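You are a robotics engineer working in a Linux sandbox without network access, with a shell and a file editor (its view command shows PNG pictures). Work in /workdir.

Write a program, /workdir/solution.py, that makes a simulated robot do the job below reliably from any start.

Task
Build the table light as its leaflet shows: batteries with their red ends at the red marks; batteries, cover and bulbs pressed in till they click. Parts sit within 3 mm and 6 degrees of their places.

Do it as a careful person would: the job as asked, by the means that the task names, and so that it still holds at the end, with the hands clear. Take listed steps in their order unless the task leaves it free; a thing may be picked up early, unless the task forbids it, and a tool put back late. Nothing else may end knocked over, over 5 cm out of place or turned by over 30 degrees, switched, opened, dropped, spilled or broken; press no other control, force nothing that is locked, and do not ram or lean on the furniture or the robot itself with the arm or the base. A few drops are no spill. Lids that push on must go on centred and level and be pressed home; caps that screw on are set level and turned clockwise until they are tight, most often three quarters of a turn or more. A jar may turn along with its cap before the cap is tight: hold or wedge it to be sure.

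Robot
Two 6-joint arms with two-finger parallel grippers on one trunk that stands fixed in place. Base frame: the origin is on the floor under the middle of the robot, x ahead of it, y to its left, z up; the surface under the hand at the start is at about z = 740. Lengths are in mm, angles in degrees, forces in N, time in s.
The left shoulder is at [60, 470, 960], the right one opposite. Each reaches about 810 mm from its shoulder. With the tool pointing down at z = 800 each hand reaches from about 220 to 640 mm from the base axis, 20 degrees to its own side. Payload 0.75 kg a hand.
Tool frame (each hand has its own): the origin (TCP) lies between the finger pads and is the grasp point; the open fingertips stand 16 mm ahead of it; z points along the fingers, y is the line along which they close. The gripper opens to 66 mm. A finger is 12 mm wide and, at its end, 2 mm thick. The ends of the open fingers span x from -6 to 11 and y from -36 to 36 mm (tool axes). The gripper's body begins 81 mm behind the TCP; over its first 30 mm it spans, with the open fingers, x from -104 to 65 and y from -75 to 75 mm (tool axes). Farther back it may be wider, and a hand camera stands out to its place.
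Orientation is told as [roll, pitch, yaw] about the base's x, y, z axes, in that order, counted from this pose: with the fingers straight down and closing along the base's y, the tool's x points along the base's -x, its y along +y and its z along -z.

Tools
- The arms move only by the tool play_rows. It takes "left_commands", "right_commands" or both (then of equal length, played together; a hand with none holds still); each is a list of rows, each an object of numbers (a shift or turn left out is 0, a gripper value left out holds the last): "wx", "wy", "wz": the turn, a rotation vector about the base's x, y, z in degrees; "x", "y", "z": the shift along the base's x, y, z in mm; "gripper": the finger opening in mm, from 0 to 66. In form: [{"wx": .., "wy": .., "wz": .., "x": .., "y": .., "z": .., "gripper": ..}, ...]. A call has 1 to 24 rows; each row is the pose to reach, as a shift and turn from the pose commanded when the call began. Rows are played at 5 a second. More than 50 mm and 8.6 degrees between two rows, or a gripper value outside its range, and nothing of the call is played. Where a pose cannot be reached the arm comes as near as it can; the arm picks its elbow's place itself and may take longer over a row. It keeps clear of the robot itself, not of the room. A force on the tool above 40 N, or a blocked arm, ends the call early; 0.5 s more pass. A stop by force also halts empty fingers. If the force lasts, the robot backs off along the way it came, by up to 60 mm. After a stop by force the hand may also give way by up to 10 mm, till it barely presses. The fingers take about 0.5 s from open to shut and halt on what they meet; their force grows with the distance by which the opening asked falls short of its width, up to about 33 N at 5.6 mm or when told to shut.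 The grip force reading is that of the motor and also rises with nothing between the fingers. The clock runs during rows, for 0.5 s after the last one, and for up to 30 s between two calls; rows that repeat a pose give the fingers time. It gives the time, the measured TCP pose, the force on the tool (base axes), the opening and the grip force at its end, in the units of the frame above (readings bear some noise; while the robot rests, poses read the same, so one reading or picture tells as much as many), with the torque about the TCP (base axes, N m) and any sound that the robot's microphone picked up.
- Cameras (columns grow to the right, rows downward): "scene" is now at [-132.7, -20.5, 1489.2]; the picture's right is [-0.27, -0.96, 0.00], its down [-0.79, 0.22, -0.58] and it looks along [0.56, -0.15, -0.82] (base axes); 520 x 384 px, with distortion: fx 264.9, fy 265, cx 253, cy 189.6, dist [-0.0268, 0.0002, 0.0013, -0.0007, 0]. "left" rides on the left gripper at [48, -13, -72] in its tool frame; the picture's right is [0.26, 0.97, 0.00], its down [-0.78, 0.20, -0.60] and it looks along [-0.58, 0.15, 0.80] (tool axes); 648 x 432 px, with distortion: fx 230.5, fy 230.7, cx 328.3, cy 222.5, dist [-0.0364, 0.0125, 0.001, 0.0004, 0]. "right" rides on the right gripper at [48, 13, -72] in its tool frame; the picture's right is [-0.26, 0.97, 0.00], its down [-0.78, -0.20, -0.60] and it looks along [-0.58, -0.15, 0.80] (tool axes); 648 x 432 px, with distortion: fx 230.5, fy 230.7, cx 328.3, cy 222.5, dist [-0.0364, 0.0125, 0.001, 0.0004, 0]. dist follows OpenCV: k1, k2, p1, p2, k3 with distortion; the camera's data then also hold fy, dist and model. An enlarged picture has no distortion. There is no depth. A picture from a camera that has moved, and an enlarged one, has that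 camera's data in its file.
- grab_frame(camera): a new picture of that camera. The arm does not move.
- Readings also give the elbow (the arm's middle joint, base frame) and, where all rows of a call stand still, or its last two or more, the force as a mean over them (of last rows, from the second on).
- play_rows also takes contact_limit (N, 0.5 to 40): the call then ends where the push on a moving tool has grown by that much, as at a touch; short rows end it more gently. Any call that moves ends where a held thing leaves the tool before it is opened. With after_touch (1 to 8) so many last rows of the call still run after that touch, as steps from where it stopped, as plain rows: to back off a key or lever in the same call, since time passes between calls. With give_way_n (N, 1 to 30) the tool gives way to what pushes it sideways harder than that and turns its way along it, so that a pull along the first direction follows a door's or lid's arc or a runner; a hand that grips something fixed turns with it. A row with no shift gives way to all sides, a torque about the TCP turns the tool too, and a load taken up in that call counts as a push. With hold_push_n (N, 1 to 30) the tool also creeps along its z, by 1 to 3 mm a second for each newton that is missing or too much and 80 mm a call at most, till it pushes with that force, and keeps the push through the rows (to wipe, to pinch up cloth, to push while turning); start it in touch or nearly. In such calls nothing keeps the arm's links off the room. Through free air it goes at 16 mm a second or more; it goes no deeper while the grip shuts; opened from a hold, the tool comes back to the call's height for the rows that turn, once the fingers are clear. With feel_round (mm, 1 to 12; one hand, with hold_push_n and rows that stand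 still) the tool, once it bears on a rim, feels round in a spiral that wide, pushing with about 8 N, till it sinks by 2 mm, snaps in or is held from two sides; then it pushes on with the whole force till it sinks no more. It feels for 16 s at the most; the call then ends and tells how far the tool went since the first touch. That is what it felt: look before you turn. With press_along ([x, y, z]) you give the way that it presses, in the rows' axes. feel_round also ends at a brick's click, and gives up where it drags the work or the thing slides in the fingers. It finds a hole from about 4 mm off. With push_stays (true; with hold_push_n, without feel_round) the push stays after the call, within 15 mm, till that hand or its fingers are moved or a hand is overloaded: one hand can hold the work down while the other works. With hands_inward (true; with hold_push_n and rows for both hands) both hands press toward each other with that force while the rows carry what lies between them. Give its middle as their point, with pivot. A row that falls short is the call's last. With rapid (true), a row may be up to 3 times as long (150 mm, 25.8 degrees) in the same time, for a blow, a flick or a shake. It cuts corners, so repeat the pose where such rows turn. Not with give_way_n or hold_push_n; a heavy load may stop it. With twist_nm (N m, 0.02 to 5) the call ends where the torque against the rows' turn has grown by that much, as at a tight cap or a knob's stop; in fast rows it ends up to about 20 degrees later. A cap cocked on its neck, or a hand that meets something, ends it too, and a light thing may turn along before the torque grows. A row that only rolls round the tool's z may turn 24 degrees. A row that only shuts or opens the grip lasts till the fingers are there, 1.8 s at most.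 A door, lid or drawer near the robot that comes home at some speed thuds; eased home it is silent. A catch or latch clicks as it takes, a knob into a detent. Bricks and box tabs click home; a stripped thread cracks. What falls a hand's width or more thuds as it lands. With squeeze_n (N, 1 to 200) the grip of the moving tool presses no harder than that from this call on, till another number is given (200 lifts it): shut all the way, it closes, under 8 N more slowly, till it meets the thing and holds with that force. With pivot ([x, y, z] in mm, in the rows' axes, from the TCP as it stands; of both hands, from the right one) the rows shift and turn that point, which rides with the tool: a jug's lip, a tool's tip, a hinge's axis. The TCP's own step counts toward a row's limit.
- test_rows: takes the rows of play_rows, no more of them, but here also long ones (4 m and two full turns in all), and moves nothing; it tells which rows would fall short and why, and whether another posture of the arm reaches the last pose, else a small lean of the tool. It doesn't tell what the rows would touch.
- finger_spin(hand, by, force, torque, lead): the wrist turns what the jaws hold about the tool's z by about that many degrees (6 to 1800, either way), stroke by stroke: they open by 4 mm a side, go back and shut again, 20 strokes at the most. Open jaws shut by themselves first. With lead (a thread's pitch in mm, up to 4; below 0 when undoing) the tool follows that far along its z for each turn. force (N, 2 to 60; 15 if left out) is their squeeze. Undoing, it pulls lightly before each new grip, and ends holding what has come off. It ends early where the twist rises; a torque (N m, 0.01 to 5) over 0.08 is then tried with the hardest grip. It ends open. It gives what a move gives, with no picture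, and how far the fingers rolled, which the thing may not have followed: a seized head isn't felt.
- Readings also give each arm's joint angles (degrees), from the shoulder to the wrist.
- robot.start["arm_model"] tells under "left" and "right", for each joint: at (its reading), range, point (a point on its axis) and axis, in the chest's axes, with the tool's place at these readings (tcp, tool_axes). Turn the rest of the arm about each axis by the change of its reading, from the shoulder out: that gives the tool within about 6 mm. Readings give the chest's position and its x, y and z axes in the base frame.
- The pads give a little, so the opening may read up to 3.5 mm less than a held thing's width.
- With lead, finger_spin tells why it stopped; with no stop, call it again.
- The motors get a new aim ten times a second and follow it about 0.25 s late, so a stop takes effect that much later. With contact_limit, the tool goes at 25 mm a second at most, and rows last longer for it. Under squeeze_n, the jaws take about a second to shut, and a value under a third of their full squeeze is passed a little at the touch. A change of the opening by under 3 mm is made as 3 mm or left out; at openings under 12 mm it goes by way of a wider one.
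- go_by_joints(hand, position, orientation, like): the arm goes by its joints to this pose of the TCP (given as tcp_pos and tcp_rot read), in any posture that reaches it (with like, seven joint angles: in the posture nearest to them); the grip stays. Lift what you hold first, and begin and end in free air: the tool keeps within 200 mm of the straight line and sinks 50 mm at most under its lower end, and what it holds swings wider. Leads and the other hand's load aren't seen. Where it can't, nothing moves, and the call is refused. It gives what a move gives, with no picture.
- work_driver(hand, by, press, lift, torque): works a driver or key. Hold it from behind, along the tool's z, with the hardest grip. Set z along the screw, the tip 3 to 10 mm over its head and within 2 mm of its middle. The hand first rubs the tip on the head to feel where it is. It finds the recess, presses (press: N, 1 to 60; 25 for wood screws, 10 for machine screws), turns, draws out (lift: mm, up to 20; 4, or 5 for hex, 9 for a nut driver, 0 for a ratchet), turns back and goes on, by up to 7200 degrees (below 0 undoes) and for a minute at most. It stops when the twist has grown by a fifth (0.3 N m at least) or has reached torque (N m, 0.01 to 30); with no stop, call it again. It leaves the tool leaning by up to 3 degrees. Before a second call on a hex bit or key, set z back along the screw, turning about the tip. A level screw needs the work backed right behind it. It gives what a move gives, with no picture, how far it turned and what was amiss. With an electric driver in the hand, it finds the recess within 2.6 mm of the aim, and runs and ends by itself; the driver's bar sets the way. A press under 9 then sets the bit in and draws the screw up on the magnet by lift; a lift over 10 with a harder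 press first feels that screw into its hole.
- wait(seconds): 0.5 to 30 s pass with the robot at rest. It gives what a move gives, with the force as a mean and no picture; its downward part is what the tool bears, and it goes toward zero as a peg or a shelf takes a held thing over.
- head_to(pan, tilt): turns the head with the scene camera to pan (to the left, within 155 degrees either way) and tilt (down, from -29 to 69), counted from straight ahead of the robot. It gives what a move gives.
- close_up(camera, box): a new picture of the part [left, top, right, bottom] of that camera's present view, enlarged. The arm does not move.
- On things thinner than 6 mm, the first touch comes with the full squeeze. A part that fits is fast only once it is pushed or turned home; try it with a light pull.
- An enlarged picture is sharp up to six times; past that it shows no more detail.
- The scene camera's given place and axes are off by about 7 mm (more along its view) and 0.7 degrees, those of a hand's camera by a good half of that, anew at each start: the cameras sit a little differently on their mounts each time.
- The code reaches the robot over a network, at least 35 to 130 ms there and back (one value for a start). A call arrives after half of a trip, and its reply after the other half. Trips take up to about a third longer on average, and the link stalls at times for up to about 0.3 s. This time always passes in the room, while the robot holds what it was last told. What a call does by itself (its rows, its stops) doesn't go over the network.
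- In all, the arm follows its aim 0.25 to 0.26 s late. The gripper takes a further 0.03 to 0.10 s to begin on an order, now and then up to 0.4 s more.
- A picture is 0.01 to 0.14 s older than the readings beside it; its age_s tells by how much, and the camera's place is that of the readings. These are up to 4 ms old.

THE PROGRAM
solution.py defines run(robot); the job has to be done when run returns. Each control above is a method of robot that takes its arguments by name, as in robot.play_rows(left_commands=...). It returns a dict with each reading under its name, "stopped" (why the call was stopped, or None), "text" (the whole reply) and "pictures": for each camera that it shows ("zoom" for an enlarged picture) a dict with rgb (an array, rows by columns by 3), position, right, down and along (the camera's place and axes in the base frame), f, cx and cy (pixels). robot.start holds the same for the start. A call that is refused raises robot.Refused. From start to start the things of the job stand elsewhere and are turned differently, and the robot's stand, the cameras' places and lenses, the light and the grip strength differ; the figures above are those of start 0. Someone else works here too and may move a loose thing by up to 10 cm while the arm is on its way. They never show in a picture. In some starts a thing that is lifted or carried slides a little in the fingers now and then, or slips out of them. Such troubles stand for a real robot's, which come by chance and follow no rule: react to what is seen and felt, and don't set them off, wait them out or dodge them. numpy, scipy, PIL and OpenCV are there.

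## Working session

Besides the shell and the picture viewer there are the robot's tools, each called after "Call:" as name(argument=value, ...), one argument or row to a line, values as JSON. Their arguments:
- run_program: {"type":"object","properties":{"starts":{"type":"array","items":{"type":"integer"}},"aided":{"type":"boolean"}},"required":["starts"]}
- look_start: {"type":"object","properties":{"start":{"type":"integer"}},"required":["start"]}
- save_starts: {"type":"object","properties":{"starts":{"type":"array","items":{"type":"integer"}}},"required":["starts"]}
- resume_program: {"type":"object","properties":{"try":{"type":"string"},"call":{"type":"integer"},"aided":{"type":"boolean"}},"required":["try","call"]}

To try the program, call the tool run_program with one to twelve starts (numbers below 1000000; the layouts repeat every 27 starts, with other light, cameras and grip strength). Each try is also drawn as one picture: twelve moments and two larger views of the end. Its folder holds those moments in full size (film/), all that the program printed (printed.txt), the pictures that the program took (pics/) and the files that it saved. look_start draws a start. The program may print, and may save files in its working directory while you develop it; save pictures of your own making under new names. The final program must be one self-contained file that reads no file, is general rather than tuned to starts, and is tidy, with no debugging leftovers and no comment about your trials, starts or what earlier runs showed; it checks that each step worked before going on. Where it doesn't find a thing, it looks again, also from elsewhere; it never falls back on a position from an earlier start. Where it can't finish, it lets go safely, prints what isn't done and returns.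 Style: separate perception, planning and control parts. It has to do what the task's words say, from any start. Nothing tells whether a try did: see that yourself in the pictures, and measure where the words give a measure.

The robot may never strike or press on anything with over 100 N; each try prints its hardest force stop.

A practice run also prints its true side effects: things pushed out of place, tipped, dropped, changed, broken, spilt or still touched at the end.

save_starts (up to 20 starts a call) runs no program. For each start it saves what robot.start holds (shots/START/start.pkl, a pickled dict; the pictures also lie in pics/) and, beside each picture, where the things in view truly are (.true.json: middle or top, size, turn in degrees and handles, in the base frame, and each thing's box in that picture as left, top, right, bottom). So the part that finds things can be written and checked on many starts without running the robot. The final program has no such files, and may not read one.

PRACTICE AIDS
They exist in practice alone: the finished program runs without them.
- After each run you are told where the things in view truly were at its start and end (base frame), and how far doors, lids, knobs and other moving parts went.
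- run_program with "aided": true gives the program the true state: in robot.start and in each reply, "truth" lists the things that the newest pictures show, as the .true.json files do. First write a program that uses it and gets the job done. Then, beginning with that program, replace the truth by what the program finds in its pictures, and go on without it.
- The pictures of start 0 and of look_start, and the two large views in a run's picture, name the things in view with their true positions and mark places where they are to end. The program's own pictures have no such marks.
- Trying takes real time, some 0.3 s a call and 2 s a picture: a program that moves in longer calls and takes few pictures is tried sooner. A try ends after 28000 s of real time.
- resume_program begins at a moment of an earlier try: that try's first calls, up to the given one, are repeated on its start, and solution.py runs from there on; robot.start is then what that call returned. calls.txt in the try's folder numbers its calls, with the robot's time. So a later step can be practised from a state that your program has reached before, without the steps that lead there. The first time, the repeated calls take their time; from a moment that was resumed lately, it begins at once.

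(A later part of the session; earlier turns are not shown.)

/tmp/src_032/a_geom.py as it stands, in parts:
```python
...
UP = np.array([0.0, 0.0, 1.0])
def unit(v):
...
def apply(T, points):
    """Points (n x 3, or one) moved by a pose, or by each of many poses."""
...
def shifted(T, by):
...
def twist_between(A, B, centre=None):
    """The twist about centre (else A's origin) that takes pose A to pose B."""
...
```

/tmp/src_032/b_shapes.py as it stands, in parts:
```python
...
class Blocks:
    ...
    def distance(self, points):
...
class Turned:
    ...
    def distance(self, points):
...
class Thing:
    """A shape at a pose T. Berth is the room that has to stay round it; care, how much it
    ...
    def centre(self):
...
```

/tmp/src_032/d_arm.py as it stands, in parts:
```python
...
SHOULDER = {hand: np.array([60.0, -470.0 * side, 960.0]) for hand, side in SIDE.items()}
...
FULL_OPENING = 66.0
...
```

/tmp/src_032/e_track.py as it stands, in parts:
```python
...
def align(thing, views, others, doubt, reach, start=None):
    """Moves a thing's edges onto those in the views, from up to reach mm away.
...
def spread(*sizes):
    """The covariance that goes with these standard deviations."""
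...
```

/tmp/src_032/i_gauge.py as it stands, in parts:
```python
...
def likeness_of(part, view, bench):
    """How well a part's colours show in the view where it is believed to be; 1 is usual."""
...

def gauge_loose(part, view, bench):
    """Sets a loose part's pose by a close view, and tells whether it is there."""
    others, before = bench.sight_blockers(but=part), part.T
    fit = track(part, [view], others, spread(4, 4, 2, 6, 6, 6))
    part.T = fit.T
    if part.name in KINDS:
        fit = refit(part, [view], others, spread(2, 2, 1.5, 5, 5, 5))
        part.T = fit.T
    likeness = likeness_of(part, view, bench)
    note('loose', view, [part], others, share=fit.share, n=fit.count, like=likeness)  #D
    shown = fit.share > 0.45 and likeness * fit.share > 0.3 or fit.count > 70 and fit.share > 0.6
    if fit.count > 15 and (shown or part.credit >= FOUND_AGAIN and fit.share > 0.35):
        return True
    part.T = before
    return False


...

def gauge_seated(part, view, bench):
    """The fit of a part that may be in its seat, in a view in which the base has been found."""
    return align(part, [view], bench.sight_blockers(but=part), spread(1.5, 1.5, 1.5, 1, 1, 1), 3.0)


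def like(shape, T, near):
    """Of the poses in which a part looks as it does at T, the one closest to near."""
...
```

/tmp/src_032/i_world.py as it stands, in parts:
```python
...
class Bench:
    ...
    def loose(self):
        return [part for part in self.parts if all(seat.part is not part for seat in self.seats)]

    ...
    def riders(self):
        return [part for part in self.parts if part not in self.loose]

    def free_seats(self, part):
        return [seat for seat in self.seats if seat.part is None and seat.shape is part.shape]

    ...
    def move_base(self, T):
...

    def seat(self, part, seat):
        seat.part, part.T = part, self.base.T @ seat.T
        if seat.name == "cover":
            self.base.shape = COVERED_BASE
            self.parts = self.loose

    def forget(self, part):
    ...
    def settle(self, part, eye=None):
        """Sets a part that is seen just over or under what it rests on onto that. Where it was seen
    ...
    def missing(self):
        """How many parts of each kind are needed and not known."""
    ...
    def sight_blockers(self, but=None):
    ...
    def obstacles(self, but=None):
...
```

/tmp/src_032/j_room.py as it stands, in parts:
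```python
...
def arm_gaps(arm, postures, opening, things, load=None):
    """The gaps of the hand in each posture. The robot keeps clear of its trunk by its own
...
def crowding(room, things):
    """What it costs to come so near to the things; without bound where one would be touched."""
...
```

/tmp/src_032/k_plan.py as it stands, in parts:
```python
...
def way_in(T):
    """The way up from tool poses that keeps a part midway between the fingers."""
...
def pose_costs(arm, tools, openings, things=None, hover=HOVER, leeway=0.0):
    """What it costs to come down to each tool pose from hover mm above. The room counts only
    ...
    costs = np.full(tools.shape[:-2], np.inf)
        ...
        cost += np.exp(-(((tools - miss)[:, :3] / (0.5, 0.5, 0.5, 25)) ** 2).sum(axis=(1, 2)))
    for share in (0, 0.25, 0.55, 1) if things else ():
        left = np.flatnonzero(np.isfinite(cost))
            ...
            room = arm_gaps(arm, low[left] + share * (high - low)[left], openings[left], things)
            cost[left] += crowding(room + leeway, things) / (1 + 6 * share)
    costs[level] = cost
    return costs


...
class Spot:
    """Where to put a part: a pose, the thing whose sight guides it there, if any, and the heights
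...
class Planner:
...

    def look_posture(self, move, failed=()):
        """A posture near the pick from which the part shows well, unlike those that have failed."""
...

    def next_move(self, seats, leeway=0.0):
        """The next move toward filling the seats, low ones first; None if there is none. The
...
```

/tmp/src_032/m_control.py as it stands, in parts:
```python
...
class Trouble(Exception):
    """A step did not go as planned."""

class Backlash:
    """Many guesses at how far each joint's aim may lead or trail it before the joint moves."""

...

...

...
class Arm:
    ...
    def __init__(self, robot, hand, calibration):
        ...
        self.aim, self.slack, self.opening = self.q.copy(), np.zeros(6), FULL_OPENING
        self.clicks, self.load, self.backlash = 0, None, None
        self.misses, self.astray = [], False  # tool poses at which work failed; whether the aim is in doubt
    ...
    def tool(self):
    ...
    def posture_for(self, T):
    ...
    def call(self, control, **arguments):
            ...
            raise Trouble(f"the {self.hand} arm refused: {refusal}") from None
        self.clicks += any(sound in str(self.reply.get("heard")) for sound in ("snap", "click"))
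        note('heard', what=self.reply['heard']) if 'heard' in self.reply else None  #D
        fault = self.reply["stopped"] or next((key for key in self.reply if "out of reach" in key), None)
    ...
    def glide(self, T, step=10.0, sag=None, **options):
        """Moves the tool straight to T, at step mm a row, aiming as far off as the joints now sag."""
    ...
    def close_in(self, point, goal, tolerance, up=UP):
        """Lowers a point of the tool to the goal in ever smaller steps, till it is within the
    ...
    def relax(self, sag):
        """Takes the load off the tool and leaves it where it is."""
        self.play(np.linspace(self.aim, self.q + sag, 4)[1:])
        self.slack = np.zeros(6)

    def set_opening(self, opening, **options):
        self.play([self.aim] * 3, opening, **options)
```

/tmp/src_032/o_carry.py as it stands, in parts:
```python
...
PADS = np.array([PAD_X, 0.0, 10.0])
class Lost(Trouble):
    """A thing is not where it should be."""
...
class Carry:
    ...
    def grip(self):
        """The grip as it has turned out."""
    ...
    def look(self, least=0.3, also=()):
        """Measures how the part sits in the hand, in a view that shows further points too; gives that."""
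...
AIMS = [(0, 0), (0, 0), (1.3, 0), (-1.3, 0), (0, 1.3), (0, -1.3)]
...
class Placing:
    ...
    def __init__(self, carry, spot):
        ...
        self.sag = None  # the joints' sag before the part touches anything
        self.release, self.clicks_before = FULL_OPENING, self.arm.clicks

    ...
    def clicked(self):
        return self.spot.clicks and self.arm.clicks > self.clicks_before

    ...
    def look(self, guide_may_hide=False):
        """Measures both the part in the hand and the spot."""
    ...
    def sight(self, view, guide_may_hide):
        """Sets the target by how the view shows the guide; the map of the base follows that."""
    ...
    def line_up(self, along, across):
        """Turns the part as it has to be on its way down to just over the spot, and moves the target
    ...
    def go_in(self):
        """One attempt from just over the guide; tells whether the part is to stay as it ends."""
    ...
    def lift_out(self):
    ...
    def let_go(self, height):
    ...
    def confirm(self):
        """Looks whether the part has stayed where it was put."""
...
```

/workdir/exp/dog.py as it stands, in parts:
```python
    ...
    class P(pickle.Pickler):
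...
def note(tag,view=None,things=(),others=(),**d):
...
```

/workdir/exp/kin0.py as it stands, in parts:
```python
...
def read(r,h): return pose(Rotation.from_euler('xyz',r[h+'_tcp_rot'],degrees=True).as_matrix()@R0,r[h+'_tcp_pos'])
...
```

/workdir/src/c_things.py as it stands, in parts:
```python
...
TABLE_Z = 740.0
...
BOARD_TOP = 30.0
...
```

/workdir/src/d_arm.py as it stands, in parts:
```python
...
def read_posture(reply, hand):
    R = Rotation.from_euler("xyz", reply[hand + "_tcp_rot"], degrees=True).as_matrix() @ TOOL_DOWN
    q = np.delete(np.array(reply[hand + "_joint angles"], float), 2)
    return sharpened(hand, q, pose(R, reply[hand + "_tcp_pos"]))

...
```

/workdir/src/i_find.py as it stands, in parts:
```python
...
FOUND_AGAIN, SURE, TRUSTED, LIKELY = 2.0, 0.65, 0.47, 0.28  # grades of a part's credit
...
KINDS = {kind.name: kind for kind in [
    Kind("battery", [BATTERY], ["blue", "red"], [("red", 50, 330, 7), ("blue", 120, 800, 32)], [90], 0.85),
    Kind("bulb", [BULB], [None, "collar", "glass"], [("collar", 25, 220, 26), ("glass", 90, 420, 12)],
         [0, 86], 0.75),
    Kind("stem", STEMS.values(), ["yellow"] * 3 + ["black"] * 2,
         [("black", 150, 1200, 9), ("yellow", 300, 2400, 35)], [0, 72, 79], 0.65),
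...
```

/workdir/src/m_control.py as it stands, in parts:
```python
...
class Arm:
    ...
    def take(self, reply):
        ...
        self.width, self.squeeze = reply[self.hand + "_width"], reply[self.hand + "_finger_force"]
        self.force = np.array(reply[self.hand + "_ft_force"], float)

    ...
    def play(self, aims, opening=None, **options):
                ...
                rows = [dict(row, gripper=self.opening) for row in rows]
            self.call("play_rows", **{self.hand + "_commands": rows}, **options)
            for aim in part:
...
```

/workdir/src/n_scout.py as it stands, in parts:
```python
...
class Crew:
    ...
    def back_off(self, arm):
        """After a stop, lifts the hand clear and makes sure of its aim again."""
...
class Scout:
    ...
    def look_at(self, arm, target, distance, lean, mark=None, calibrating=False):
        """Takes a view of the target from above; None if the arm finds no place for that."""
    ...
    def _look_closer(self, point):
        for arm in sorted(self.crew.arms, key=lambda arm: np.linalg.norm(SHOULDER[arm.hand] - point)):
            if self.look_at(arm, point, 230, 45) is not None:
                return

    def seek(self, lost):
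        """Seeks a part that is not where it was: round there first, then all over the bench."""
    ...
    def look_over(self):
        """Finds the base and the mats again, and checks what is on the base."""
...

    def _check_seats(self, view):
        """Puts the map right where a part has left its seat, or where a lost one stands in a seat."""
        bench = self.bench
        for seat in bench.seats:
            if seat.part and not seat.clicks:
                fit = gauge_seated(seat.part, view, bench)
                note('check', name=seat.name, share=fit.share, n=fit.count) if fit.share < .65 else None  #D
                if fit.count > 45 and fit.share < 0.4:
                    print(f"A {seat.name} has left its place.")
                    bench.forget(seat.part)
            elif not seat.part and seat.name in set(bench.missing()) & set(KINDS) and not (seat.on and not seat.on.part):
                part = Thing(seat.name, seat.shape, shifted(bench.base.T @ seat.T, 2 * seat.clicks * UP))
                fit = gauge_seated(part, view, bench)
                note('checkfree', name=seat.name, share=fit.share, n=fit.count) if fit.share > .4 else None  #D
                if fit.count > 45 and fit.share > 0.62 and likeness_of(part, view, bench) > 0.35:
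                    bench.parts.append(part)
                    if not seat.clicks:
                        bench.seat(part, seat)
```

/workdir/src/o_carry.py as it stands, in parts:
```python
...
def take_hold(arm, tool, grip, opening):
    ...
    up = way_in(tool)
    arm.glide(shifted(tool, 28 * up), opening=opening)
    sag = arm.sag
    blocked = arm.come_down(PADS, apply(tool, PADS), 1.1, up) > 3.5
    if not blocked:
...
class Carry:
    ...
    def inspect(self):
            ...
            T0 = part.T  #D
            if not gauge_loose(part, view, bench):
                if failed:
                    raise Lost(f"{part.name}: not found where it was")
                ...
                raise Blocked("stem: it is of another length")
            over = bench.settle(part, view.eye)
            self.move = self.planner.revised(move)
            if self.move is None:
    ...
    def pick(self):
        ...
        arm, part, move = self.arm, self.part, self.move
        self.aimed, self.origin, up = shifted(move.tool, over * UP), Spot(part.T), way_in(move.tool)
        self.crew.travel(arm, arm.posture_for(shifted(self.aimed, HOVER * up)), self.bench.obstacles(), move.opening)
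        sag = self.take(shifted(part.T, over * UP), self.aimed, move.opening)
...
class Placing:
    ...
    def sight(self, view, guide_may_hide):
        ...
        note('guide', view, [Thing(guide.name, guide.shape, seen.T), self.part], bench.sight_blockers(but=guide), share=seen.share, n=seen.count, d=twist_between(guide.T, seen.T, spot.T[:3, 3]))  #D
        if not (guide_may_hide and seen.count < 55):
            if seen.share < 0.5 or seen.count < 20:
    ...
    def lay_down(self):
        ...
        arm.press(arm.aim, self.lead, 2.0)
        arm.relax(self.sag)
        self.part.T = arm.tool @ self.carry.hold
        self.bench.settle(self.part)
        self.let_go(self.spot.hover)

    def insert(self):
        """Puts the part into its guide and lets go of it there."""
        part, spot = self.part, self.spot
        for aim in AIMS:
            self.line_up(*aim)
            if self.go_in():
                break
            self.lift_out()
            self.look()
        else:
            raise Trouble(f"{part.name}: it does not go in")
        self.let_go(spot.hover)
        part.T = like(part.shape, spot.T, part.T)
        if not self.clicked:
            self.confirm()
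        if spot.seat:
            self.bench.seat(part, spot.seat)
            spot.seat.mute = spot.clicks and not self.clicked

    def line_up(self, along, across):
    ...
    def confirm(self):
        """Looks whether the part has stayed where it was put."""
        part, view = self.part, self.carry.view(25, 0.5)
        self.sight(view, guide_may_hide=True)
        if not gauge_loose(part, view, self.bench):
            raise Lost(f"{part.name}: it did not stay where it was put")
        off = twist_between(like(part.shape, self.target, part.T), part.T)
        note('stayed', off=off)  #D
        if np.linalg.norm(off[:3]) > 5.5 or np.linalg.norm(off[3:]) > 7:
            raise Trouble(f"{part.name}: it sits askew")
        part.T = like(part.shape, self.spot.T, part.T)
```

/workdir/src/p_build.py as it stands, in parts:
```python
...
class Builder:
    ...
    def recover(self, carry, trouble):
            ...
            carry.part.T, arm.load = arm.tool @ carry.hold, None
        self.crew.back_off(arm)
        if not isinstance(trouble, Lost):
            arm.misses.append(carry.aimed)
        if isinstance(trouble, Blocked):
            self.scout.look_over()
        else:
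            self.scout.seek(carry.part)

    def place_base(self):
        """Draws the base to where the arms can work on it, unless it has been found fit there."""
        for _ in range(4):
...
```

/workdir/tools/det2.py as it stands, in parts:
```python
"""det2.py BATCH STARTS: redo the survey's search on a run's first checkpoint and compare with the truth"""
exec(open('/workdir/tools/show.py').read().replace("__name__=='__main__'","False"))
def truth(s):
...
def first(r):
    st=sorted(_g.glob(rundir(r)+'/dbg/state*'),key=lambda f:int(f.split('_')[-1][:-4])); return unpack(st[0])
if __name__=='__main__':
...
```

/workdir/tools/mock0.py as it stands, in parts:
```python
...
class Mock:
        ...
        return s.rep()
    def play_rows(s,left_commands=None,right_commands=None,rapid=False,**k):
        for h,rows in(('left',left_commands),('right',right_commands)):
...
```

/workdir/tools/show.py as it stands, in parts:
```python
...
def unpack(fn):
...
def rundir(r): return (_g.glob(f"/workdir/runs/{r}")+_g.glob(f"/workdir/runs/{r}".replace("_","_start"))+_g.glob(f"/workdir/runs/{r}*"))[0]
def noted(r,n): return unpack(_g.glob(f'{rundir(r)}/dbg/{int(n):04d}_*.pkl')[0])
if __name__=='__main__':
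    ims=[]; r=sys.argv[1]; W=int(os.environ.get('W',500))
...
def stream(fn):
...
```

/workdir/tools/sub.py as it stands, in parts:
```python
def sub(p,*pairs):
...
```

View /workdir/v/a.png

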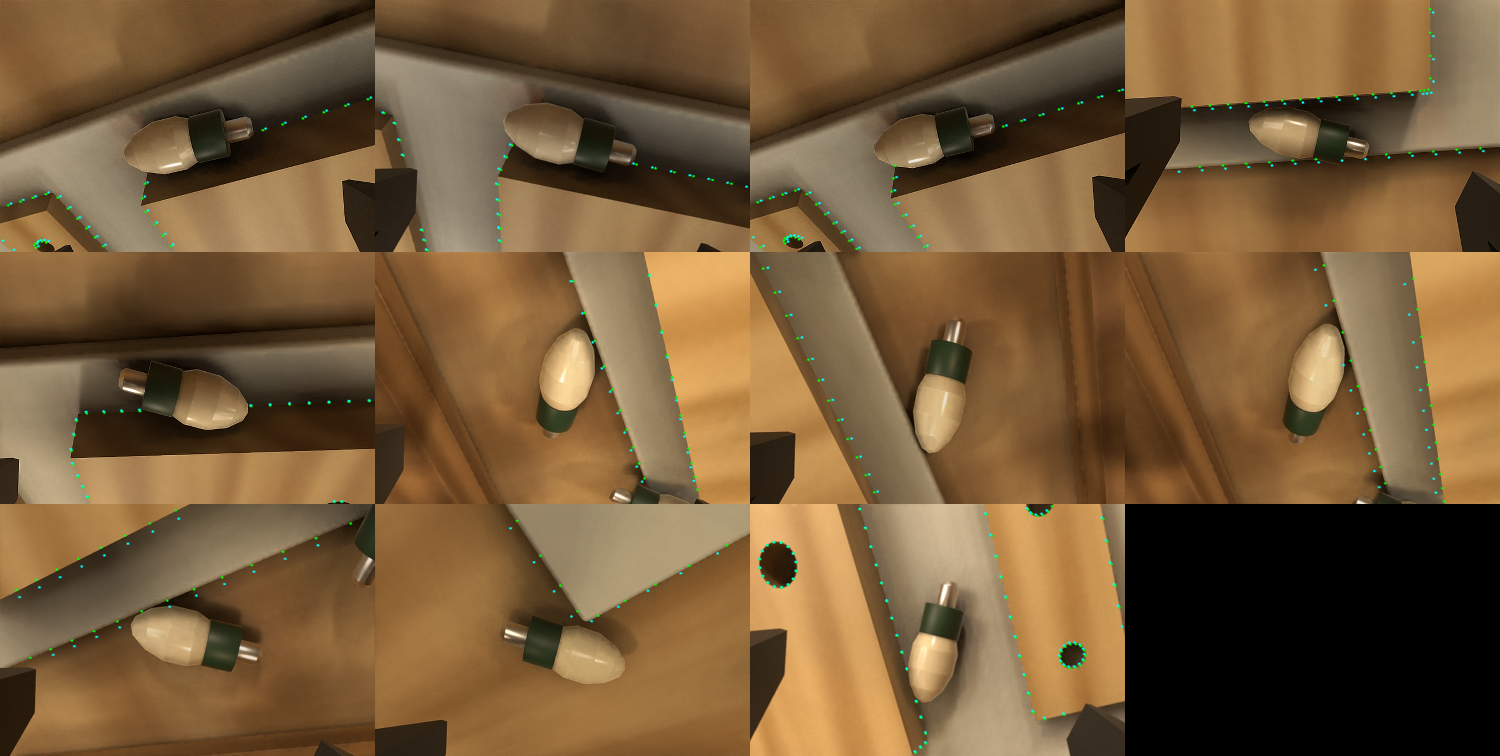

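```bash
cd /workdir; cat exp/dog.py | head -80; python3 - <<'E'
exec(open('/workdir/tools/show.py').read().replace("__name__=='__main__'","False"))
for r,a,b in (('032_28',968,972),('032_28',949,953),('032_36',620,625),('032_50',562,570),('032_50',627,639)):
    print(r)
    for n,c,ar,rep in stream(rundir(r)+'/dbg/calls.pkl'):
        if a<=n<=b and c=='play_rows':
            h='left' if 'left_commands' in ar else 'right'
            print(' ',n,h,rep[h+'_tcp_pos'],rep[h+'_tcp_rot'],rep[h+'_ft_force'],rep[h+'_width'])
E
```

```text
import os,pickle,io,time as _time
_N=dict(n=0,calls=0,t=0.)
np.set_printoptions(precision=2,suppress=True,linewidth=250)
def _fmt(v):
    if isinstance(v,np.ndarray): return '['+' '.join(f'{x:.1f}'.replace('.0','') if abs(x)>20 else f'{x:.1f}' for x in v.ravel())+']'
    return f'{v:.2f}' if isinstance(v,(float,np.floating)) else str(v)
def _pack(o):
    f=io.BytesIO(); names={id(v):k for k,v in globals().items() if isinstance(v,(type,Thing,Blocks,Turned)) and getattr(v,'__module__',__name__)==Thing.__module__}
    names.update({id(v):f'STEMS[{k}]' for k,v in STEMS.items()}); names.update({id(v):f'SHADES["{k}"]' for k,v in SHADES.items()})
    class P(pickle.Pickler):
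        def persistent_id(s,x):
            if isinstance(x,_Rec): return '_N["robot"]'
            return names.get(id(x))
        def reducer_override(s,x):
            if type(x) is View: return View,(x.rgb,x.f,x.centre,x.T,x.blinds,x.source)
            return NotImplemented
    P(f).dump(o); return f.getvalue()
def _unpack(fn):
    class U(pickle.Unpickler):
        def persistent_load(s,k): return eval(k,globals())
    return U(open(fn,'rb')).load()
def note(tag,view=None,things=(),others=(),**d):
    _N['n']+=1; n=_N['n']
    if tag=='TROUBLE' and 'no click here' not in d['why']:
        _N['bad']=_N.get('bad',0)+1
        if _N['bad']>MAXBAD: open('log.txt','a').write(f"GIVE UP {d}\n"); raise KeyboardInterrupt('too many troubles')
    if tag[0]=='~':
        with open('dbg/data.pkl','ab') as f: pickle.dump((n,tag,d),f)
        return
    with open('log.txt','a') as f: print(f"{n} c{_N['calls']} {_N['t']:.0f}s {tag} "+' '.join(f'{k}={_fmt(v)}' for k,v in d.items() if not isinstance(v,str) or v),file=f)
    if view is not None: open(f'dbg/{n:04d}_{tag}.pkl','wb').write(_pack(dict(view=view,things=list(things),others=list(others),d=d)))
def checkpoint(b): open(f"dbg/state_{_N['calls']}.pkl",'wb').write(_pack(b))
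class _Rec:
    def __init__(s,r): s._r=r; s.start=r.start; s.Refused=r.Refused
    def __getattr__(s,k):
        f=getattr(s._r,k)
        def g(**a):
            r=f(**a); _N['calls']+=1; _N['t']=r.get('time',_N['t'])
            with open('dbg/calls.pkl','ab') as h: pickle.dump((_N['calls'],k,a,{x:y for x,y in r.items() if x!='pictures'}),h)
            if r.get('stopped'): note('STOP',why=r['stopped'],text=r['text'])
            return r
        return g
_run=run
def run(robot):
    import signal,threading,sys; os.makedirs('dbg',exist_ok=True)
    def boom(*a): raise TimeoutError('watchdog')
    try: signal.signal(signal.SIGALRM,boom); signal.alarm(LIMIT)
    except Exception as e: print('no alarm',e)
    def die(): print('watchdog kill'); sys.stdout.flush(); os._exit(3)
    t=threading.Timer(LIMIT+30,die); t.daemon=True; t.start(); _N['robot']=robot=_Rec(robot)
    try:
        if RESUME:
            b=_unpack(RESUME); _N['calls']=int(RESUME.split('_')[-1][:-4]); resume(b)
        else: _run(robot)
    except KeyboardInterrupt as e: print(e)
    finally: t.cancel(); signal.alarm(0)
def resume(b):
    if not hasattr(b,'bench'):
        b.bench=b.scout.bench; b.planner.base_weighed=None
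        for a in b.crew.arms: a.misses=[]; a.astray=False
        for s in b.bench.seats: s.tolerance=.9 if 'shade' in s.name else .45
    for t in [*b.bench.parts,b.bench.base]:
        t.__dict__.setdefault('refusals',Counter())
    for s in b.bench.seats: s.rank=s.on.shape.length if s.name=='bulb' else 0
    for s in b.bench.seats: s.__dict__.setdefault('mute',False)
    b.scout.marks=[]
    try: b.build()
    except Trouble as t: print('Stopped',t)
    b.finish()
032_28
  968 left [358.2, 89.3, 813.7] [-8.4, -19.6, 85.9] [-3.0, 5.8, 1.1] 50.8
  969 left [361.7, 92.1, 795.3] [-8.5, -19.7, 85.4] [0.0, -1.0, 2.9] 50.8
  970 left [361.9, 92.1, 786.3] [-8.5, -19.7, 85.5] [-2.1, 0.8, 10.1] 51.2
  971 left [362.1, 91.9, 786.2] [-8.8, -19.9, 85.3] [-5.7, 6.3, 23.9] 51.5
  972 left [362.1, 91.8, 786.2] [-8.8, -19.9, 85.3] [-5.5, 5.0, 23.2] 51.5
032_28
  949 right [358.5, 92.0, 815.2] [-3.7, -21.9, 80.7] [-4.8, -9.0, 0.8] 41.7
  950 right [355.0, 94.5, 796.5] [-3.7, -21.9, 80.3] [-0.6, -0.9, 1.6] 41.7
  951 right [356.9, 95.9, 788.1] [-3.5, -21.6, 80.5] [-6.2, -9.3, 4.3] 41.8
  952 right [360.0, 99.5, 788.1] [-3.6, -22.6, 80.6] [-6.4, -10.1, 9.8] 41.8
  953 right [360.1, 99.5, 788.1] [-3.6, -22.6, 80.6] [-5.2, -9.8, 10.2] 41.8
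032_36
  620 left [345.0, 128.5, 810.7] [-2.9, 20.3, -110.3] [1.1, -0.9, 0.8] 44.8
  621 left [344.1, 131.4, 791.7] [-3.0, 20.6, -110.7] [0.6, -1.4, 2.2] 44.8
  622 left [341.1, 131.3, 777.3] [-3.5, 20.9, -110.8] [-1.4, 3.1, 3.3] 44.8
  623 left [341.0, 130.9, 775.3] [-3.3, 21.1, -110.9] [-3.2, 5.4, 12.0] 45.2
  624 left [341.1, 130.7, 775.2] [-3.2, 21.2, -110.9] [-3.4, 5.8, 14.9] 45.2
  625 left [341.2, 130.6, 775.2] [-3.2, 21.2, -110.9] [-3.7, 5.9, 15.6] 45.6
032_50
  562 left [419.7, 68.4, 802.2] [2.5, -16.0, -41.4] [-4.3, 5.2, 2.0] 26.6
  563 left [419.6, 71.2, 787.8] [3.0, -16.4, -41.6] [1.1, -0.2, 1.9] 26.6
  564 left [415.9, 69.1, 773.6] [3.0, -16.1, -41.5] [0.2, 1.3, 1.9] 26.6
  565 left [417.5, 69.9, 765.2] [2.9, -16.2, -41.5] [-2.0, 0.4, 3.1] 26.7
  566 left [418.0, 69.6, 765.2] [2.9, -16.4, -41.6] [-1.0, 0.9, 7.1] 26.7
  567 left [418.0, 69.6, 765.1] [2.9, -16.4, -41.6] [-1.0, 1.9, 7.1] 26.7
  568 left [418.0, 69.6, 765.2] [2.9, -16.5, -41.6] [-1.4, 0.3, 7.2] 26.6
  569 left [418.3, 69.3, 765.1] [2.9, -16.6, -41.6] [-2.9, 1.7, 10.6] 26.7
  570 left [418.3, 69.3, 765.1] [2.9, -16.6, -41.6] [-3.4, 3.3, 10.5] 26.7
032_50
  627 left [428.2, 65.0, 801.2] [-2.9, -8.0, -128.3] [0.7, -1.0, -1.3] 50.5
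  628 left [425.8, 67.5, 787.4] [-3.1, -7.5, -127.8] [1.1, -0.3, 2.2] 50.5
  629 left [423.6, 66.6, 774.9] [-3.2, -7.4, -127.8] [1.8, -1.0, 1.6] 50.5
  630 left [423.5, 66.7, 765.7] [-3.2, -7.4, -127.6] [0.5, -0.7, 1.4] 50.5
  631 left [423.3, 67.0, 760.7] [-3.3, -7.3, -127.6] [0.4, 0.4, 1.9] 50.5
  632 left [423.4, 67.0, 760.5] [-3.3, -7.3, -127.6] [3.2, -0.9, 6.6] 50.9
  633 left [423.4, 67.0, 760.5] [-3.3, -7.3, -127.6] [2.2, -0.3, 7.6] 50.9
  634 left [423.4, 67.0, 760.5] [-3.3, -7.4, -127.5] [2.0, -0.6, 7.5] 50.9
  635 left [423.3, 67.0, 760.5] [-3.3, -7.4, -127.5] [-0.4, 1.0, 5.1] 50.5
  636 left [423.3, 67.0, 760.5] [-3.3, -7.4, -127.5] [-1.0, 1.0, 5.1] 50.5
  637 left [423.3, 67.0, 760.5] [-3.3, -7.4, -127.5] [-1.6, 0.6, 4.2] 50.7
  638 left [421.1, 65.7, 762.6] [-3.6, -7.6, -127.8] [-5.2, 3.9, 5.5] 0.0
  639 left [422.2, 66.4, 760.9] [-3.5, -7.3, -127.9] [-1.2, 0.7, 4.1] 51.1
```

```bash
cd /workdir; cp -r src /tmp/src_pre033; cat > /tmp/e.py <<'E'
exec(open('/workdir/tools/sub.py').read())
# ---- arm
sub('src/m_control.py',
("""        self.clicks += any(sound in str(self.reply.get("heard")) for sound in ("snap", "click"))
""","""        heard = str(self.reply.get("heard"))
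        self.clicks += ("snap" in heard or "click" in heard) - ("pop" in heard)
"""),
("""        self.play(np.linspace(self.aim, self.q + sag, 4)[1:])
        self.slack = np.zeros(6)

    def set_opening(self, opening, **options):
        self.play([self.aim] * 3, opening, **options)
""","""        insist(lambda: self.play(np.linspace(self.aim, self.q + sag, 4)[1:]))
        self.slack = np.zeros(6)

    def set_opening(self, opening, **options):
        insist(lambda: self.play([self.aim] * 3, opening, **options))
"""),
('''class Backlash:''','''def insist(action):
    """Does something that one stop must not leave undone."""
    try:
        action()
    except Trouble:
        action()


class Backlash:'''))
# ---- planner
sub('src/k_plan.py',
("""    for share in (0, 0.25, 0.55, 1) if things else ():""","""    for share in (0, 0.1, 0.28, 0.6, 1) if things else ():"""),
("""            cost[left] += crowding(room + leeway, things) / (1 + 6 * share)
""","""            if share == 0.1:  # off the ground, what room there is lies beside the fingers
                cost[left] += 2 * np.exp(-np.maximum(room.min(axis=1) + leeway, 0))
            else:
                cost[left] += crowding(room + leeway, things) / (1 + 6 * share)
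"""),
('''    def look_posture(self, move, failed=()):''','''    def easing(self, move):
        """A level shift of the pick, as far as the grip allows one, that keeps the fingers from
        what they pass on their way down."""
        across = unit(move.tool[:3, 1] * [1, 1, 0])
        play = np.clip((move.opening - move.grip.width) / 2 - 1.5, 0, 3)
        shifts = np.array([a * play * across + b * np.cross(UP, across)
                           for a in (0, -0.5, 0.5, -1, 1) for b in (0, -1.2, 1.2, -2.4, 2.4)])
        ways = shifts[:, None] + np.array([3, 7, 13, 20])[:, None] * way_in(move.tool)
        room = arm_gaps(move.arm, move.arm.posture_for(shifted(move.tool, ways.reshape(-1, 3))), move.opening,
                        self.bench.obstacles(but=move.part)).reshape(len(shifts), -1).min(axis=1)
        note('~easing', room=room[0], best=room.max())  #D
        return shifts[(np.minimum(room, 4) - 0.35 * np.linalg.norm(shifts, axis=1)).argmax()]

    def look_posture(self, move, failed=()):'''))
# ---- gauge
sub('src/i_gauge.py',
('''def gauge_loose(part, view, bench):
    """Sets a loose part's pose by a close view, and tells whether it is there."""''',
'''def gauge_loose(part, view, bench, lenient=False):
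    """Sets a part's pose by a close view, and tells whether it is there."""'''),
("(shown or part.credit >= FOUND_AGAIN and fit.share > 0.35)","(shown or lenient and fit.share > 0.35)"),
('''def gauge_seated(part, view, bench):''','''def gauge_ground(part, view, bench):
    """Shifts the mats and the base on the map to how a close view shows them beside a part."""
    for thing in (bench.tray, bench.mat, bench.base):
        if thing.distance(part.centre[None])[0] < 40 and not (thing is bench.base and bench.riders and part.centre[2] > TABLE_Z + 2 * BOARD_TOP):
            fit = align(thing, [view], bench.sight_blockers(but=thing), spread(2, 2, 0.5, 0.1, 0.1, 0.3), 3.5)
            shift = twist_between(thing.T, fit.T, part.centre)[:3] * [1, 1, 0]
            note('ground', name=thing.name, share=fit.share, n=fit.count, shift=shift) if np.linalg.norm(shift) > 2 else None  #D
            if fit.count > 7 and fit.share > 0.8:
                thing.T = shifted(thing.T, shift)
    bench.move_base(bench.base.T)


def gauge_seated(part, view, bench):'''))
sub('src/i_gauge.py',(" and not (thing is bench.base and bench.riders and part.centre[2] > TABLE_Z + 2 * BOARD_TOP)",""))
sub('src/i_world.py',('''    def free_seats(self, part):''','''    def is_seated(self, part):
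        return any(seat.part is part for seat in self.seats)

    def free_seats(self, part):'''),
("return [part for part in self.parts if all(seat.part is not part for seat in self.seats)]","return [part for part in self.parts if not self.is_seated(part)]"),
("return [part for part in self.parts if part not in self.loose]","return [part for part in self.parts if self.is_seated(part)]"))
# ---- carry
sub('src/o_carry.py',
("""    arm.glide(shifted(tool, 28 * up), opening=opening)
    sag = arm.sag
""","""    arm.glide(shifted(tool, 31 * up), opening=opening)
    sag = arm.sag
    arm.close_in(PADS, apply(tool, PADS) + 21 * up, 1.3, up)
"""),
("if not gauge_loose(part, view, bench):\n                if failed:","if not gauge_loose(part, view, bench, lenient=part.credit >= FOUND_AGAIN):\n                if failed:"),
("""            over = bench.settle(part, view.eye)
""","""            gauge_ground(part, view, bench)
            over = bench.settle(part, view.eye)
"""),
("""        self.aimed, self.origin, up = shifted(move.tool, over * UP), Spot(part.T), way_in(move.tool)
""","""        self.aimed = shifted(move.tool, over * UP + self.planner.easing(move))
        self.origin, up = Spot(part.T), way_in(move.tool)
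        note('eased', by=self.aimed[:2, 3] - move.tool[:2, 3]) if (self.aimed[:2, 3] != move.tool[:2, 3]).any() else None  #D
"""),
('''        """Puts the part into its guide and lets go of it there."""
        part, spot = self.part, self.spot
        for aim in AIMS:
            self.line_up(*aim)
            if self.go_in():
                break
            self.lift_out()
            self.look()
        else:
            raise Trouble(f"{part.name}: it does not go in")
        self.let_go(spot.hover)
        part.T = like(part.shape, spot.T, part.T)
        if not self.clicked:
            self.confirm()
        if spot.seat:
            self.bench.seat(part, spot.seat)
            spot.seat.mute = spot.clicks and not self.clicked
''','''        """Puts the part into its guide and lets go of it there. A click counts, whatever follows it."""
        part, seat = self.part, self.spot.seat
        try:
            self.work_in()
        except Trouble:
            if not self.clicked:
                raise
        if self.clicked:
            self.bench.seat(part, seat)
            return self.let_go(self.spot.hover)
        self.let_go(self.spot.hover)
        self.confirm()
        if seat:
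            self.bench.seat(part, seat, mute=seat.clicks)

    def work_in(self):
        for aim in AIMS:
            self.line_up(*aim)
            if self.go_in():
                return
            self.lift_out()
            self.look()
        raise Trouble(f"{self.part.name}: it does not go in")
'''),
("""        arm.relax(self.sag)
        arm.glide(shifted(arm.tool, 8 * UP), 8, self.sag)
        return stays
""","""        arm.relax(self.sag)
        arm.set_opening(opening + 8)
        arm.glide(shifted(arm.tool, 8 * UP), 8, self.sag)
        return stays
"""),
("""        part, view = self.part, self.carry.view(25, 0.5)
        self.sight(view, guide_may_hide=True)
        if not gauge_loose(part, view, self.bench):
            raise Lost(f"{part.name}: it did not stay where it was put")
        off = twist_between(like(part.shape, self.target, part.T), part.T)
        note('stayed', off=off)  #D
        if np.linalg.norm(off[:3]) > 5.5 or np.linalg.norm(off[3:]) > 7:
""","""        part = self.part
        part.T = like(part.shape, self.spot.T, part.T)
        view = self.carry.view(25, 0.5)
        if not gauge_loose(part, view, self.bench):
            raise Lost(f"{part.name}: it did not stay where it was put")
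        self.sight(view, guide_may_hide=True)
        off = twist_between(like(part.shape, self.target, part.T), part.T)
        note('stayed', off=off)  #D
        if np.hypot(*off[:2]) > 8 or off[2] > 4 or np.linalg.norm(off[3:]) > 6:
"""),
("if not (guide_may_hide and seen.count < 55):","if not (guide_may_hide and seen.count < (75 if \"shade\" in self.part.name else 55)):"))
sub('src/i_world.py',("""    def seat(self, part, seat):
        seat.part, part.T = part, self.base.T @ seat.T""","""    def seat(self, part, seat, mute=False):
        seat.part, seat.mute, part.T = part, mute, self.base.T @ seat.T"""))
# ---- scout
sub('src/n_scout.py',
("""        for arm in sorted(self.crew.arms, key=lambda arm: np.linalg.norm(SHOULDER[arm.hand] - point)):
            if self.look_at(arm, point, 230, 45) is not None:
                return
""","""        \"\"\"A view of the point from the nearer empty hand that can take one, or None.\"\"\"
        arms = sorted(self.crew.arms, key=lambda arm: np.linalg.norm(SHOULDER[arm.hand] - point))
        return next(filter(None, (self.look_at(arm, point, 230, 45) for arm in arms if arm.load is None)), None)

    def finds(self, part):
        \"\"\"Whether a closer look shows the part about where it is on the map.\"\"\"
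        view = self._look_closer(part.centre)
        return view is not None and gauge_loose(part, view, self.bench)
"""))
s=open('src/n_scout.py').read()
s=s[:s.index("    def _check_seats")]+'''    def _check_seats(self, view):
        """Puts the map right where a lost part stands in a seat, or where one has left its seat."""
        bench = self.bench
        for seat in bench.seats:
            if not seat.part and seat.name in set(bench.missing()) & set(KINDS) and not (seat.on and not seat.on.part):
                part = Thing(seat.name, seat.shape, shifted(bench.base.T @ seat.T, 2 * seat.clicks * UP))
                fit = gauge_seated(part, view, bench)
                note('checkfree', name=seat.name, share=fit.share, n=fit.count) if fit.share > .4 else None  #D
                if fit.count > 45 and fit.share > 0.62 and likeness_of(part, view, bench) > 0.35:
                    bench.parts.append(part)
                    if not seat.clicks:
                        bench.seat(part, seat)
        for seat in reversed(bench.seats):
            if seat.part and not seat.clicks:
                fit = gauge_seated(seat.part, view, bench)
                note('check', name=seat.name, share=fit.share, n=fit.count) if fit.share < .65 else None  #D
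                if fit.count > 45 and fit.share < 0.4 and not self.finds(seat.part):
                    print(f"A {seat.name} has left its place.")
                    bench.forget(seat.part)
        bench.move_base(bench.base.T)
'''
open('src/n_scout.py','w').write(s)
sub('src/p_build.py',
("""        self.crew.back_off(arm)
        if not isinstance(trouble, Lost):
            arm.misses.append(carry.aimed)
        if isinstance(trouble, Blocked):
            self.scout.look_over()
        else:
            self.scout.seek(carry.part)
""","""        self.crew.back_off(arm)
        if self.bench.is_seated(carry.part):
            return
        if not isinstance(trouble, Lost):
            arm.misses.append(carry.aimed)
        if isinstance(trouble, Blocked) or not isinstance(trouble, Lost) and self.scout.finds(carry.part):
            self.scout.look_over()
        else:
            self.scout.seek(carry.part)
"""))
E
python3 /tmp/e.py; cat tools/build.sh; cat tools/ps.sh; sed -n 1,60p tools/plansim.py; cat src/a_geom.py | sed -n 1,70p
```

```text
#!/bin/sh
# build.sh [LIMIT seconds] [state file to resume from] [extra file]: sources + practice harness -> solution.py
cd /workdir; (cat src/*.py; echo "MAXBAD=${MAXBAD:-6}; LIMIT=${1:-2400}; RESUME='$2'"; cat exp/dog.py $3) > solution.py; python3 -m py_compile solution.py
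#!/bin/bash
# plansim on many starts, two at a time
cd /workdir; printf '%s\n' "$@" | timeout 570 xargs -P2 -I{} sh -c 'OMP_NUM_THREADS=1 python3 tools/plansim.py {} > /tmp/ps{}.txt 2>&1'; for s in "$@"; do cat /tmp/ps$s.txt | grep -v '^ *$'; done
"""kinematic walk through the whole job on saved benches"""
exec(open('/workdir/tools/lib.py').read())
ST=pickle.load(open('/workdir/shots/0/start.pkl','rb'))
class A:
    def __init__(s,h): s.hand,s.offsets,s.q,s.misses=h,np.zeros(6),READY,[]
    def view_from(s,T):
        L=ST['pictures'][s.hand]; m=inv(forward(s.hand,read_posture(ST,s.hand)))@said_pose(L); return View(L['rgb'],1.1*L['f'],(L['cx'],L['cy']),T@m,finger_blinds(m,66.))
    def tool_at(s,q): return forward(s.hand,q)
    def posture_for(s,T): return inverse(s.hand,T)
def bench(s):
    b=pickle.load(open(f'/tmp/bench{s}.pkl','rb'))
    for t in b.parts+[b.base,b.tray,b.mat,b.leaflet]: t.berth,t.care=CAUTION.get(t.name,(.6,.5)); t.refusals=Counter()
    for p in b.parts:
        c=apply(p.T,p.corners); g=(c[:,2]-b.floor(c)).min()
        if abs(g)<3.5: p.T=shifted(p.T,-g*UP)
    for p in b.parts: p.shape={'battery':BATTERY,'bulb':BULB,'cover':COVER}.get(p.name) or (STEMS[p.shape.length] if p.name=='stem' else SHADES[p.name.split()[0]])
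    return b
def why(P,p,free):
    b=P.bench; g=grips_for(p); th=b.obstacles(but=p); o=f'\n      {p.name} {p.centre.round()} axis {p.T[:3,2].round(2)} '
    for a in P.arms:
        tools=levelled(p.shape,p.T)@spins(p.shape,10)@np.array([x.T for x in g])[:,None]; k=np.isfinite(pose_costs(a,tools,0.))
        pt=np.isfinite(np.min([P.puts(a,p,P.spot_of(x)).costs for x in free if x.shape is p.shape],axis=0))
        if k.any():
            w=np.array([x.width+3 for x in g])[np.nonzero(k)[0]]
            room=np.min([arm_gaps(a,a.posture_for(shifted(tools[k],h*way_in(tools[k]))),w,th) for h in(0,11,25,45)],axis=0); i=room.min(axis=1).argmax()
            o+=f"{a.hand}: ik{k.sum()} {th[room[i].argmin()].name} {room[i].min():.1f} pick {np.flatnonzero(np.isfinite(P.picks(p)[P.arms.index(a)].costs))}"
        o+=f" {a.hand[0]}put {pt.sum()}; "
    return o+f'rest {len(P.resting_spots(p))}\n   '
for s in map(int,sys.argv[1:] if __name__=='__main__' else ()):
    b=bench(s); steps=building_steps(list(SHADES),[60.,80.,100.,80.,60.]); b.seats=sum(steps,[]); P=Planner([A(h) for h in SIDE],b); t0=time.time()
    out=[f'{s}: {flat_place(b.base.T).round()} c{P.base_cost(b.base.T[None],b.seats)[0]:.0f}']
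    for k in range(3):
        d=P.best_drag(2.5)
        if not d: break
        b.move_base(d[2][-1]); out.append(f'drag {d[0].hand[0]} {flat_place(b.base.T).round()} c{P.base_cost(b.base.T[None],b.seats)[0]:.0f}')
    for step in steps:
        for n in range(16):
            free=[x for x in step if not x.part and not(x.on and not x.on.part)]; parts=[p for p in b.loose if any(x.shape is p.shape for x in free)]
            if not parts: break
            m=P.next_move(free) or P.next_move(free,2.5); tag=''
            if not m and n<len(step)+5: m=next((x for x in map(P.clearing_move,P.in_the_way(free)) if x),None); tag='CLEAR'
            if not m: out.append('!!'+''.join(why(P,p,free) for p in parts)); break
            if not m.spot.seat and not tag: tag='>'
            if tag or m.cost>3 or os.environ.get('ALL'): out.append(f'{tag}{m.part.name[:3]}{m.arm.hand[0].upper()}{m.cost:.1f}'+'e'*int(abs(m.grip.T[2,1])>.9)+'h'*(not m.spot.seat and m.spot.guide is not None))
            m.part.T=m.spot.T
            if m.spot.seat: m.spot.seat.part=m.part
    print(' '.join(out),f'{time.time()-t0:.0f}s',flush=True)
from collections import Counter
from contextlib import suppress

import cv2
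import numpy as np
from scipy.linalg import block_diag
from scipy.optimize import linear_sum_assignment
from scipy.spatial import ConvexHull, cKDTree
from scipy.spatial.transform import Rotation

UP = np.array([0.0, 0.0, 1.0])


def unit(v):
    v = np.asarray(v, float)
    return v / np.maximum(np.linalg.norm(v, axis=-1, keepdims=True), 1e-12)


def rot(vec):
    """Rotation matrix of a rotation vector in degrees."""
    return cv2.Rodrigues(np.radians(np.asarray(vec, float)))[0]


def rotvec(R):
    return np.degrees(Rotation.from_matrix(R).as_rotvec())


def pose(R=np.eye(3), p=(0, 0, 0)):
    R, p = np.asarray(R, float), np.asarray(p, float)
    T = np.zeros(np.broadcast_shapes(R.shape[:-2], p.shape[:-1]) + (4, 4))
    T[..., :3, :3], T[..., :3, 3], T[..., 3, 3] = R, p, 1
    return T


def inv(T):
    back = np.swapaxes(T[..., :3, :3], -1, -2)
    return pose(back, -(back @ T[..., :3, 3:])[..., 0])


def apply(T, points):
    """Points (n x 3, or one) moved by a pose, or by each of many poses."""
    points = np.asarray(points, float)
    shift = T[..., :3, 3] if points.ndim == 1 else T[..., None, :3, 3]
    return points @ np.swapaxes(T[..., :3, :3], -1, -2) + shift


def shifted(T, by):
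    return pose(T[..., :3, :3], T[..., :3, 3] + by)


def twist_pose(twist, centre):
    """The rigid motion that shifts by twist[:3] (mm) and turns by twist[3:] (deg) about centre."""
    R = rot(twist[3:])
    return pose(R, centre + twist[:3] - R @ centre)


def twist_between(A, B, centre=None):
    """The twist about centre (else A's origin) that takes pose A to pose B."""
    centre = A[:3, 3] if centre is None else centre
    motion = B @ inv(A)
    return np.r_[apply(motion, centre) - centre, rotvec(motion[:3, :3])]


def angle_between(a, b):
    return np.degrees(np.arccos(np.clip((unit(a) * unit(b)).sum(axis=-1), -1, 1)))


def turn_between(a, b):
    """The least turn, as a rotation vector, that takes direction a to direction b."""
    return unit(np.cross(a, b) + (1e-9, 2e-9, 0)) * angle_between(a, b)
```

```bash
cd /workdir; cat runs/03*/log.txt runs/028*/log.txt | grep -E " heard " | sed -E 's/.*what=//' | sort | uniq -c; grep -B3 -E "heard what=.*pop" runs/03*/log.txt runs/028*/log.txt | cut -c1-170 | head -40; cat runs/03*/log.txt runs/028*/log.txt | grep -E " STOP " | sed -E 's/.*why=//; s/row [0-9]+//; s/[0-9]+ N/N/; s/\((left|right) hand\)//' | cut -c1-90 | sort | uniq -c
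```

```text
      1 pop
    250 snap
      7 thud
      1 thud, thud
      2 thud, thud, thud, thud
runs/030_start44/log.txt-885 c743 1052s guide share=0.64 n=88 d=[0.2 -2.9 -1.2 -0.2 0.4 -0.0]
runs/030_start44/log.txt-887 c745 1053s held share=0.50 n=72 d=[2.6 -0.1 0.6 0.3 2.1 -0.2] w=13.60
runs/030_start44/log.txt-888 c745 1053s guide share=0.50 n=82 d=[-4.2 -3.8 -1.6 0.5 -0.0 0.0]
runs/030_start44/log.txt:889 c747 1057s heard what=pop
      1 stopped in  : the force on the tool passed its limit at N (the readings are from after the
     19 stopped in  : the held thing left the tool; the commanded pose is now the measured one tex
```

```bash
cd /workdir; cat > /tmp/e.py <<'E'
exec(open('/workdir/tools/sub.py').read())
sub('src/m_control.py',
("""        self.clicks += ("snap" in heard or "click" in heard) - ("pop" in heard)
""","""        self.clicked = "snap" in heard or "click" in heard or self.clicked and "pop" not in heard
"""),
("self.clicks, self.load, self.backlash = 0, None, None","self.clicked, self.load, self.backlash = False, None, None"))
sub('src/o_carry.py',("self.release, self.clicks_before = FULL_OPENING, self.arm.clicks","self.release, self.arm.clicked = FULL_OPENING, False"),
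("self.spot.clicks and self.arm.clicks > self.clicks_before","self.spot.clicks and self.arm.clicked"))
sub('exp/dog.py',("    b.scout.marks=[]\n","    b.scout.marks=[]\n    for a in b.crew.arms: a.clicked=False\n"))
E
python3 /tmp/e.py; grep -n "clicks" src/*.py | grep -v "spot.clicks\|seat.clicks" | cut -c1-140; ls /tmp/bench*.pkl | wc -l
cat > /tmp/t3.py <<'E'
exec(open('/workdir/tools/show.py').read().replace("__name__=='__main__'","False"))
for r,c in (('032_28',946),('032_28',965),('032_36',617),('032_50',559),('032_50',582),('032_71',589),('032_30',525)):
    st=[f for f in _g.glob(rundir(r)+'/dbg/state*') if int(f.split('_')[-1][:-4])<=c]; f=max(st,key=lambda f:int(f.split('_')[-1][:-4]))
    b=unpack(f); B=b.bench; P=b.planner
    for a in P.arms: a.misses=[]
    seats=next(filter(None,([s for s in st_ if s.part is None] for st_ in b.steps)))
    t0=time.time(); m=P.next_move(seats) or P.next_move(seats,2.5)
    def note(tag,**d): print('   ',d)
    print(r,c,m.part.centre.round(),m.arm.hand,round(m.cost,1),'w',m.grip.width,m.opening,'z',m.tool[:3,2].round(2),bool(m.spot.seat),P.easing(m).round(1),f'{time.time()-t0:.0f}s',flush=True)
E
timeout 500 python3 /tmp/t3.py
```

```text
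src/i_world.py:15:    def __init__(self, name, shape, T, entry, clear=None, clicks=False, on=None, tolerance=0.45, rank=0):
src/i_world.py:16:        self.name, self.shape, self.T, self.clicks, self.on, self.rank = name, shape, T, clicks, on, rank
src/i_world.py:23:    batteries = [Seat("battery", BATTERY, on_axis(bay - (BATTERY_WITH_NUB / 2, 0, 0), (1, 0, 0)), 9.0, clicks=True)
src/i_world.py:25:    cover = Seat("cover", COVER, pose(p=(0, HOLDER_Y, BOARD_TOP)), 12.0, clear=17.0, clicks=True)
src/i_world.py:28:    bulbs = [Seat("bulb", BULB, shifted(top, -PIN * UP), PIN, clicks=True, on=stem, rank=stem.shape.length)
src/o_carry.py:320:        is down or, if it is to click, till it clicks or slides in the fingers. Gives how low over
src/o_carry.py:345:        """Lets go of the part and presses on its top till it clicks, as the pads' friction alone
13
    {'room': np.float64(1.086013082286101), 'best': np.float64(3.352876865015446)}
032_28 946 [358.  90. 756.] right 6.6 w 39.1 45.1 z [ 0.18  0.32 -0.93] False [-0.4 -2.4  0. ] 4s
    {'room': np.float64(0.18950761157395846), 'best': np.float64(2.3797162572971615)}
032_28 965 [363.  96. 755.] left 8.6 w 39.1 42.1 z [ 0.14  0.33 -0.94] False [-0.3 -2.4  0. ] 4s
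    {'room': np.float64(-1.983277213928801), 'best': np.float64(0.7626979011502044)}
032_36 617 [341. 144. 755.] left 6.9 w 39.1 45.1 z [ 0.08  0.5  -0.86] False [ 0.7 -2.7  0. ] 6s
    {'room': np.float64(-1.389236461372377), 'best': np.float64(0.686160355161519)}
032_50 559 [428.  72. 748.] left 2.6 w 15.0 27.0 z [ 0.32 -0.23 -0.92] True [ 0.1 -1.9  0. ] 6s
    {'room': np.float64(-2.0362573290310593), 'best': np.float64(-0.8303863539104412)}
032_50 582 [427.  73. 747.] left 3.2 w 15.0 27.0 z [ 0.22 -0.16 -0.96] True [0. 0. 0.] 6s
    {'room': np.float64(4.6029009061142006), 'best': np.float64(4.602900906114314)}
032_71 589 [580.  78. 747.] left 5.5 w 39.1 51.1 z [ 0.38 -0.33 -0.86] False [0. 0. 0.] 2sTraceback (most recent call last):
  File "/tmp/t3.py", line 9, in <module>
    print(r,c,m.part.centre.round(),m.arm.hand,round(m.cost,1),'w',m.grip.width,m.opening,'z',m.tool[:3,2].round(2),bool(m.spot.seat),P.easing(m).round(1),f'{time.time()-t0:.0f}s',flush=True)
              ^^^^^^
AttributeError: 'NoneType' object has no attribute 'part'
```

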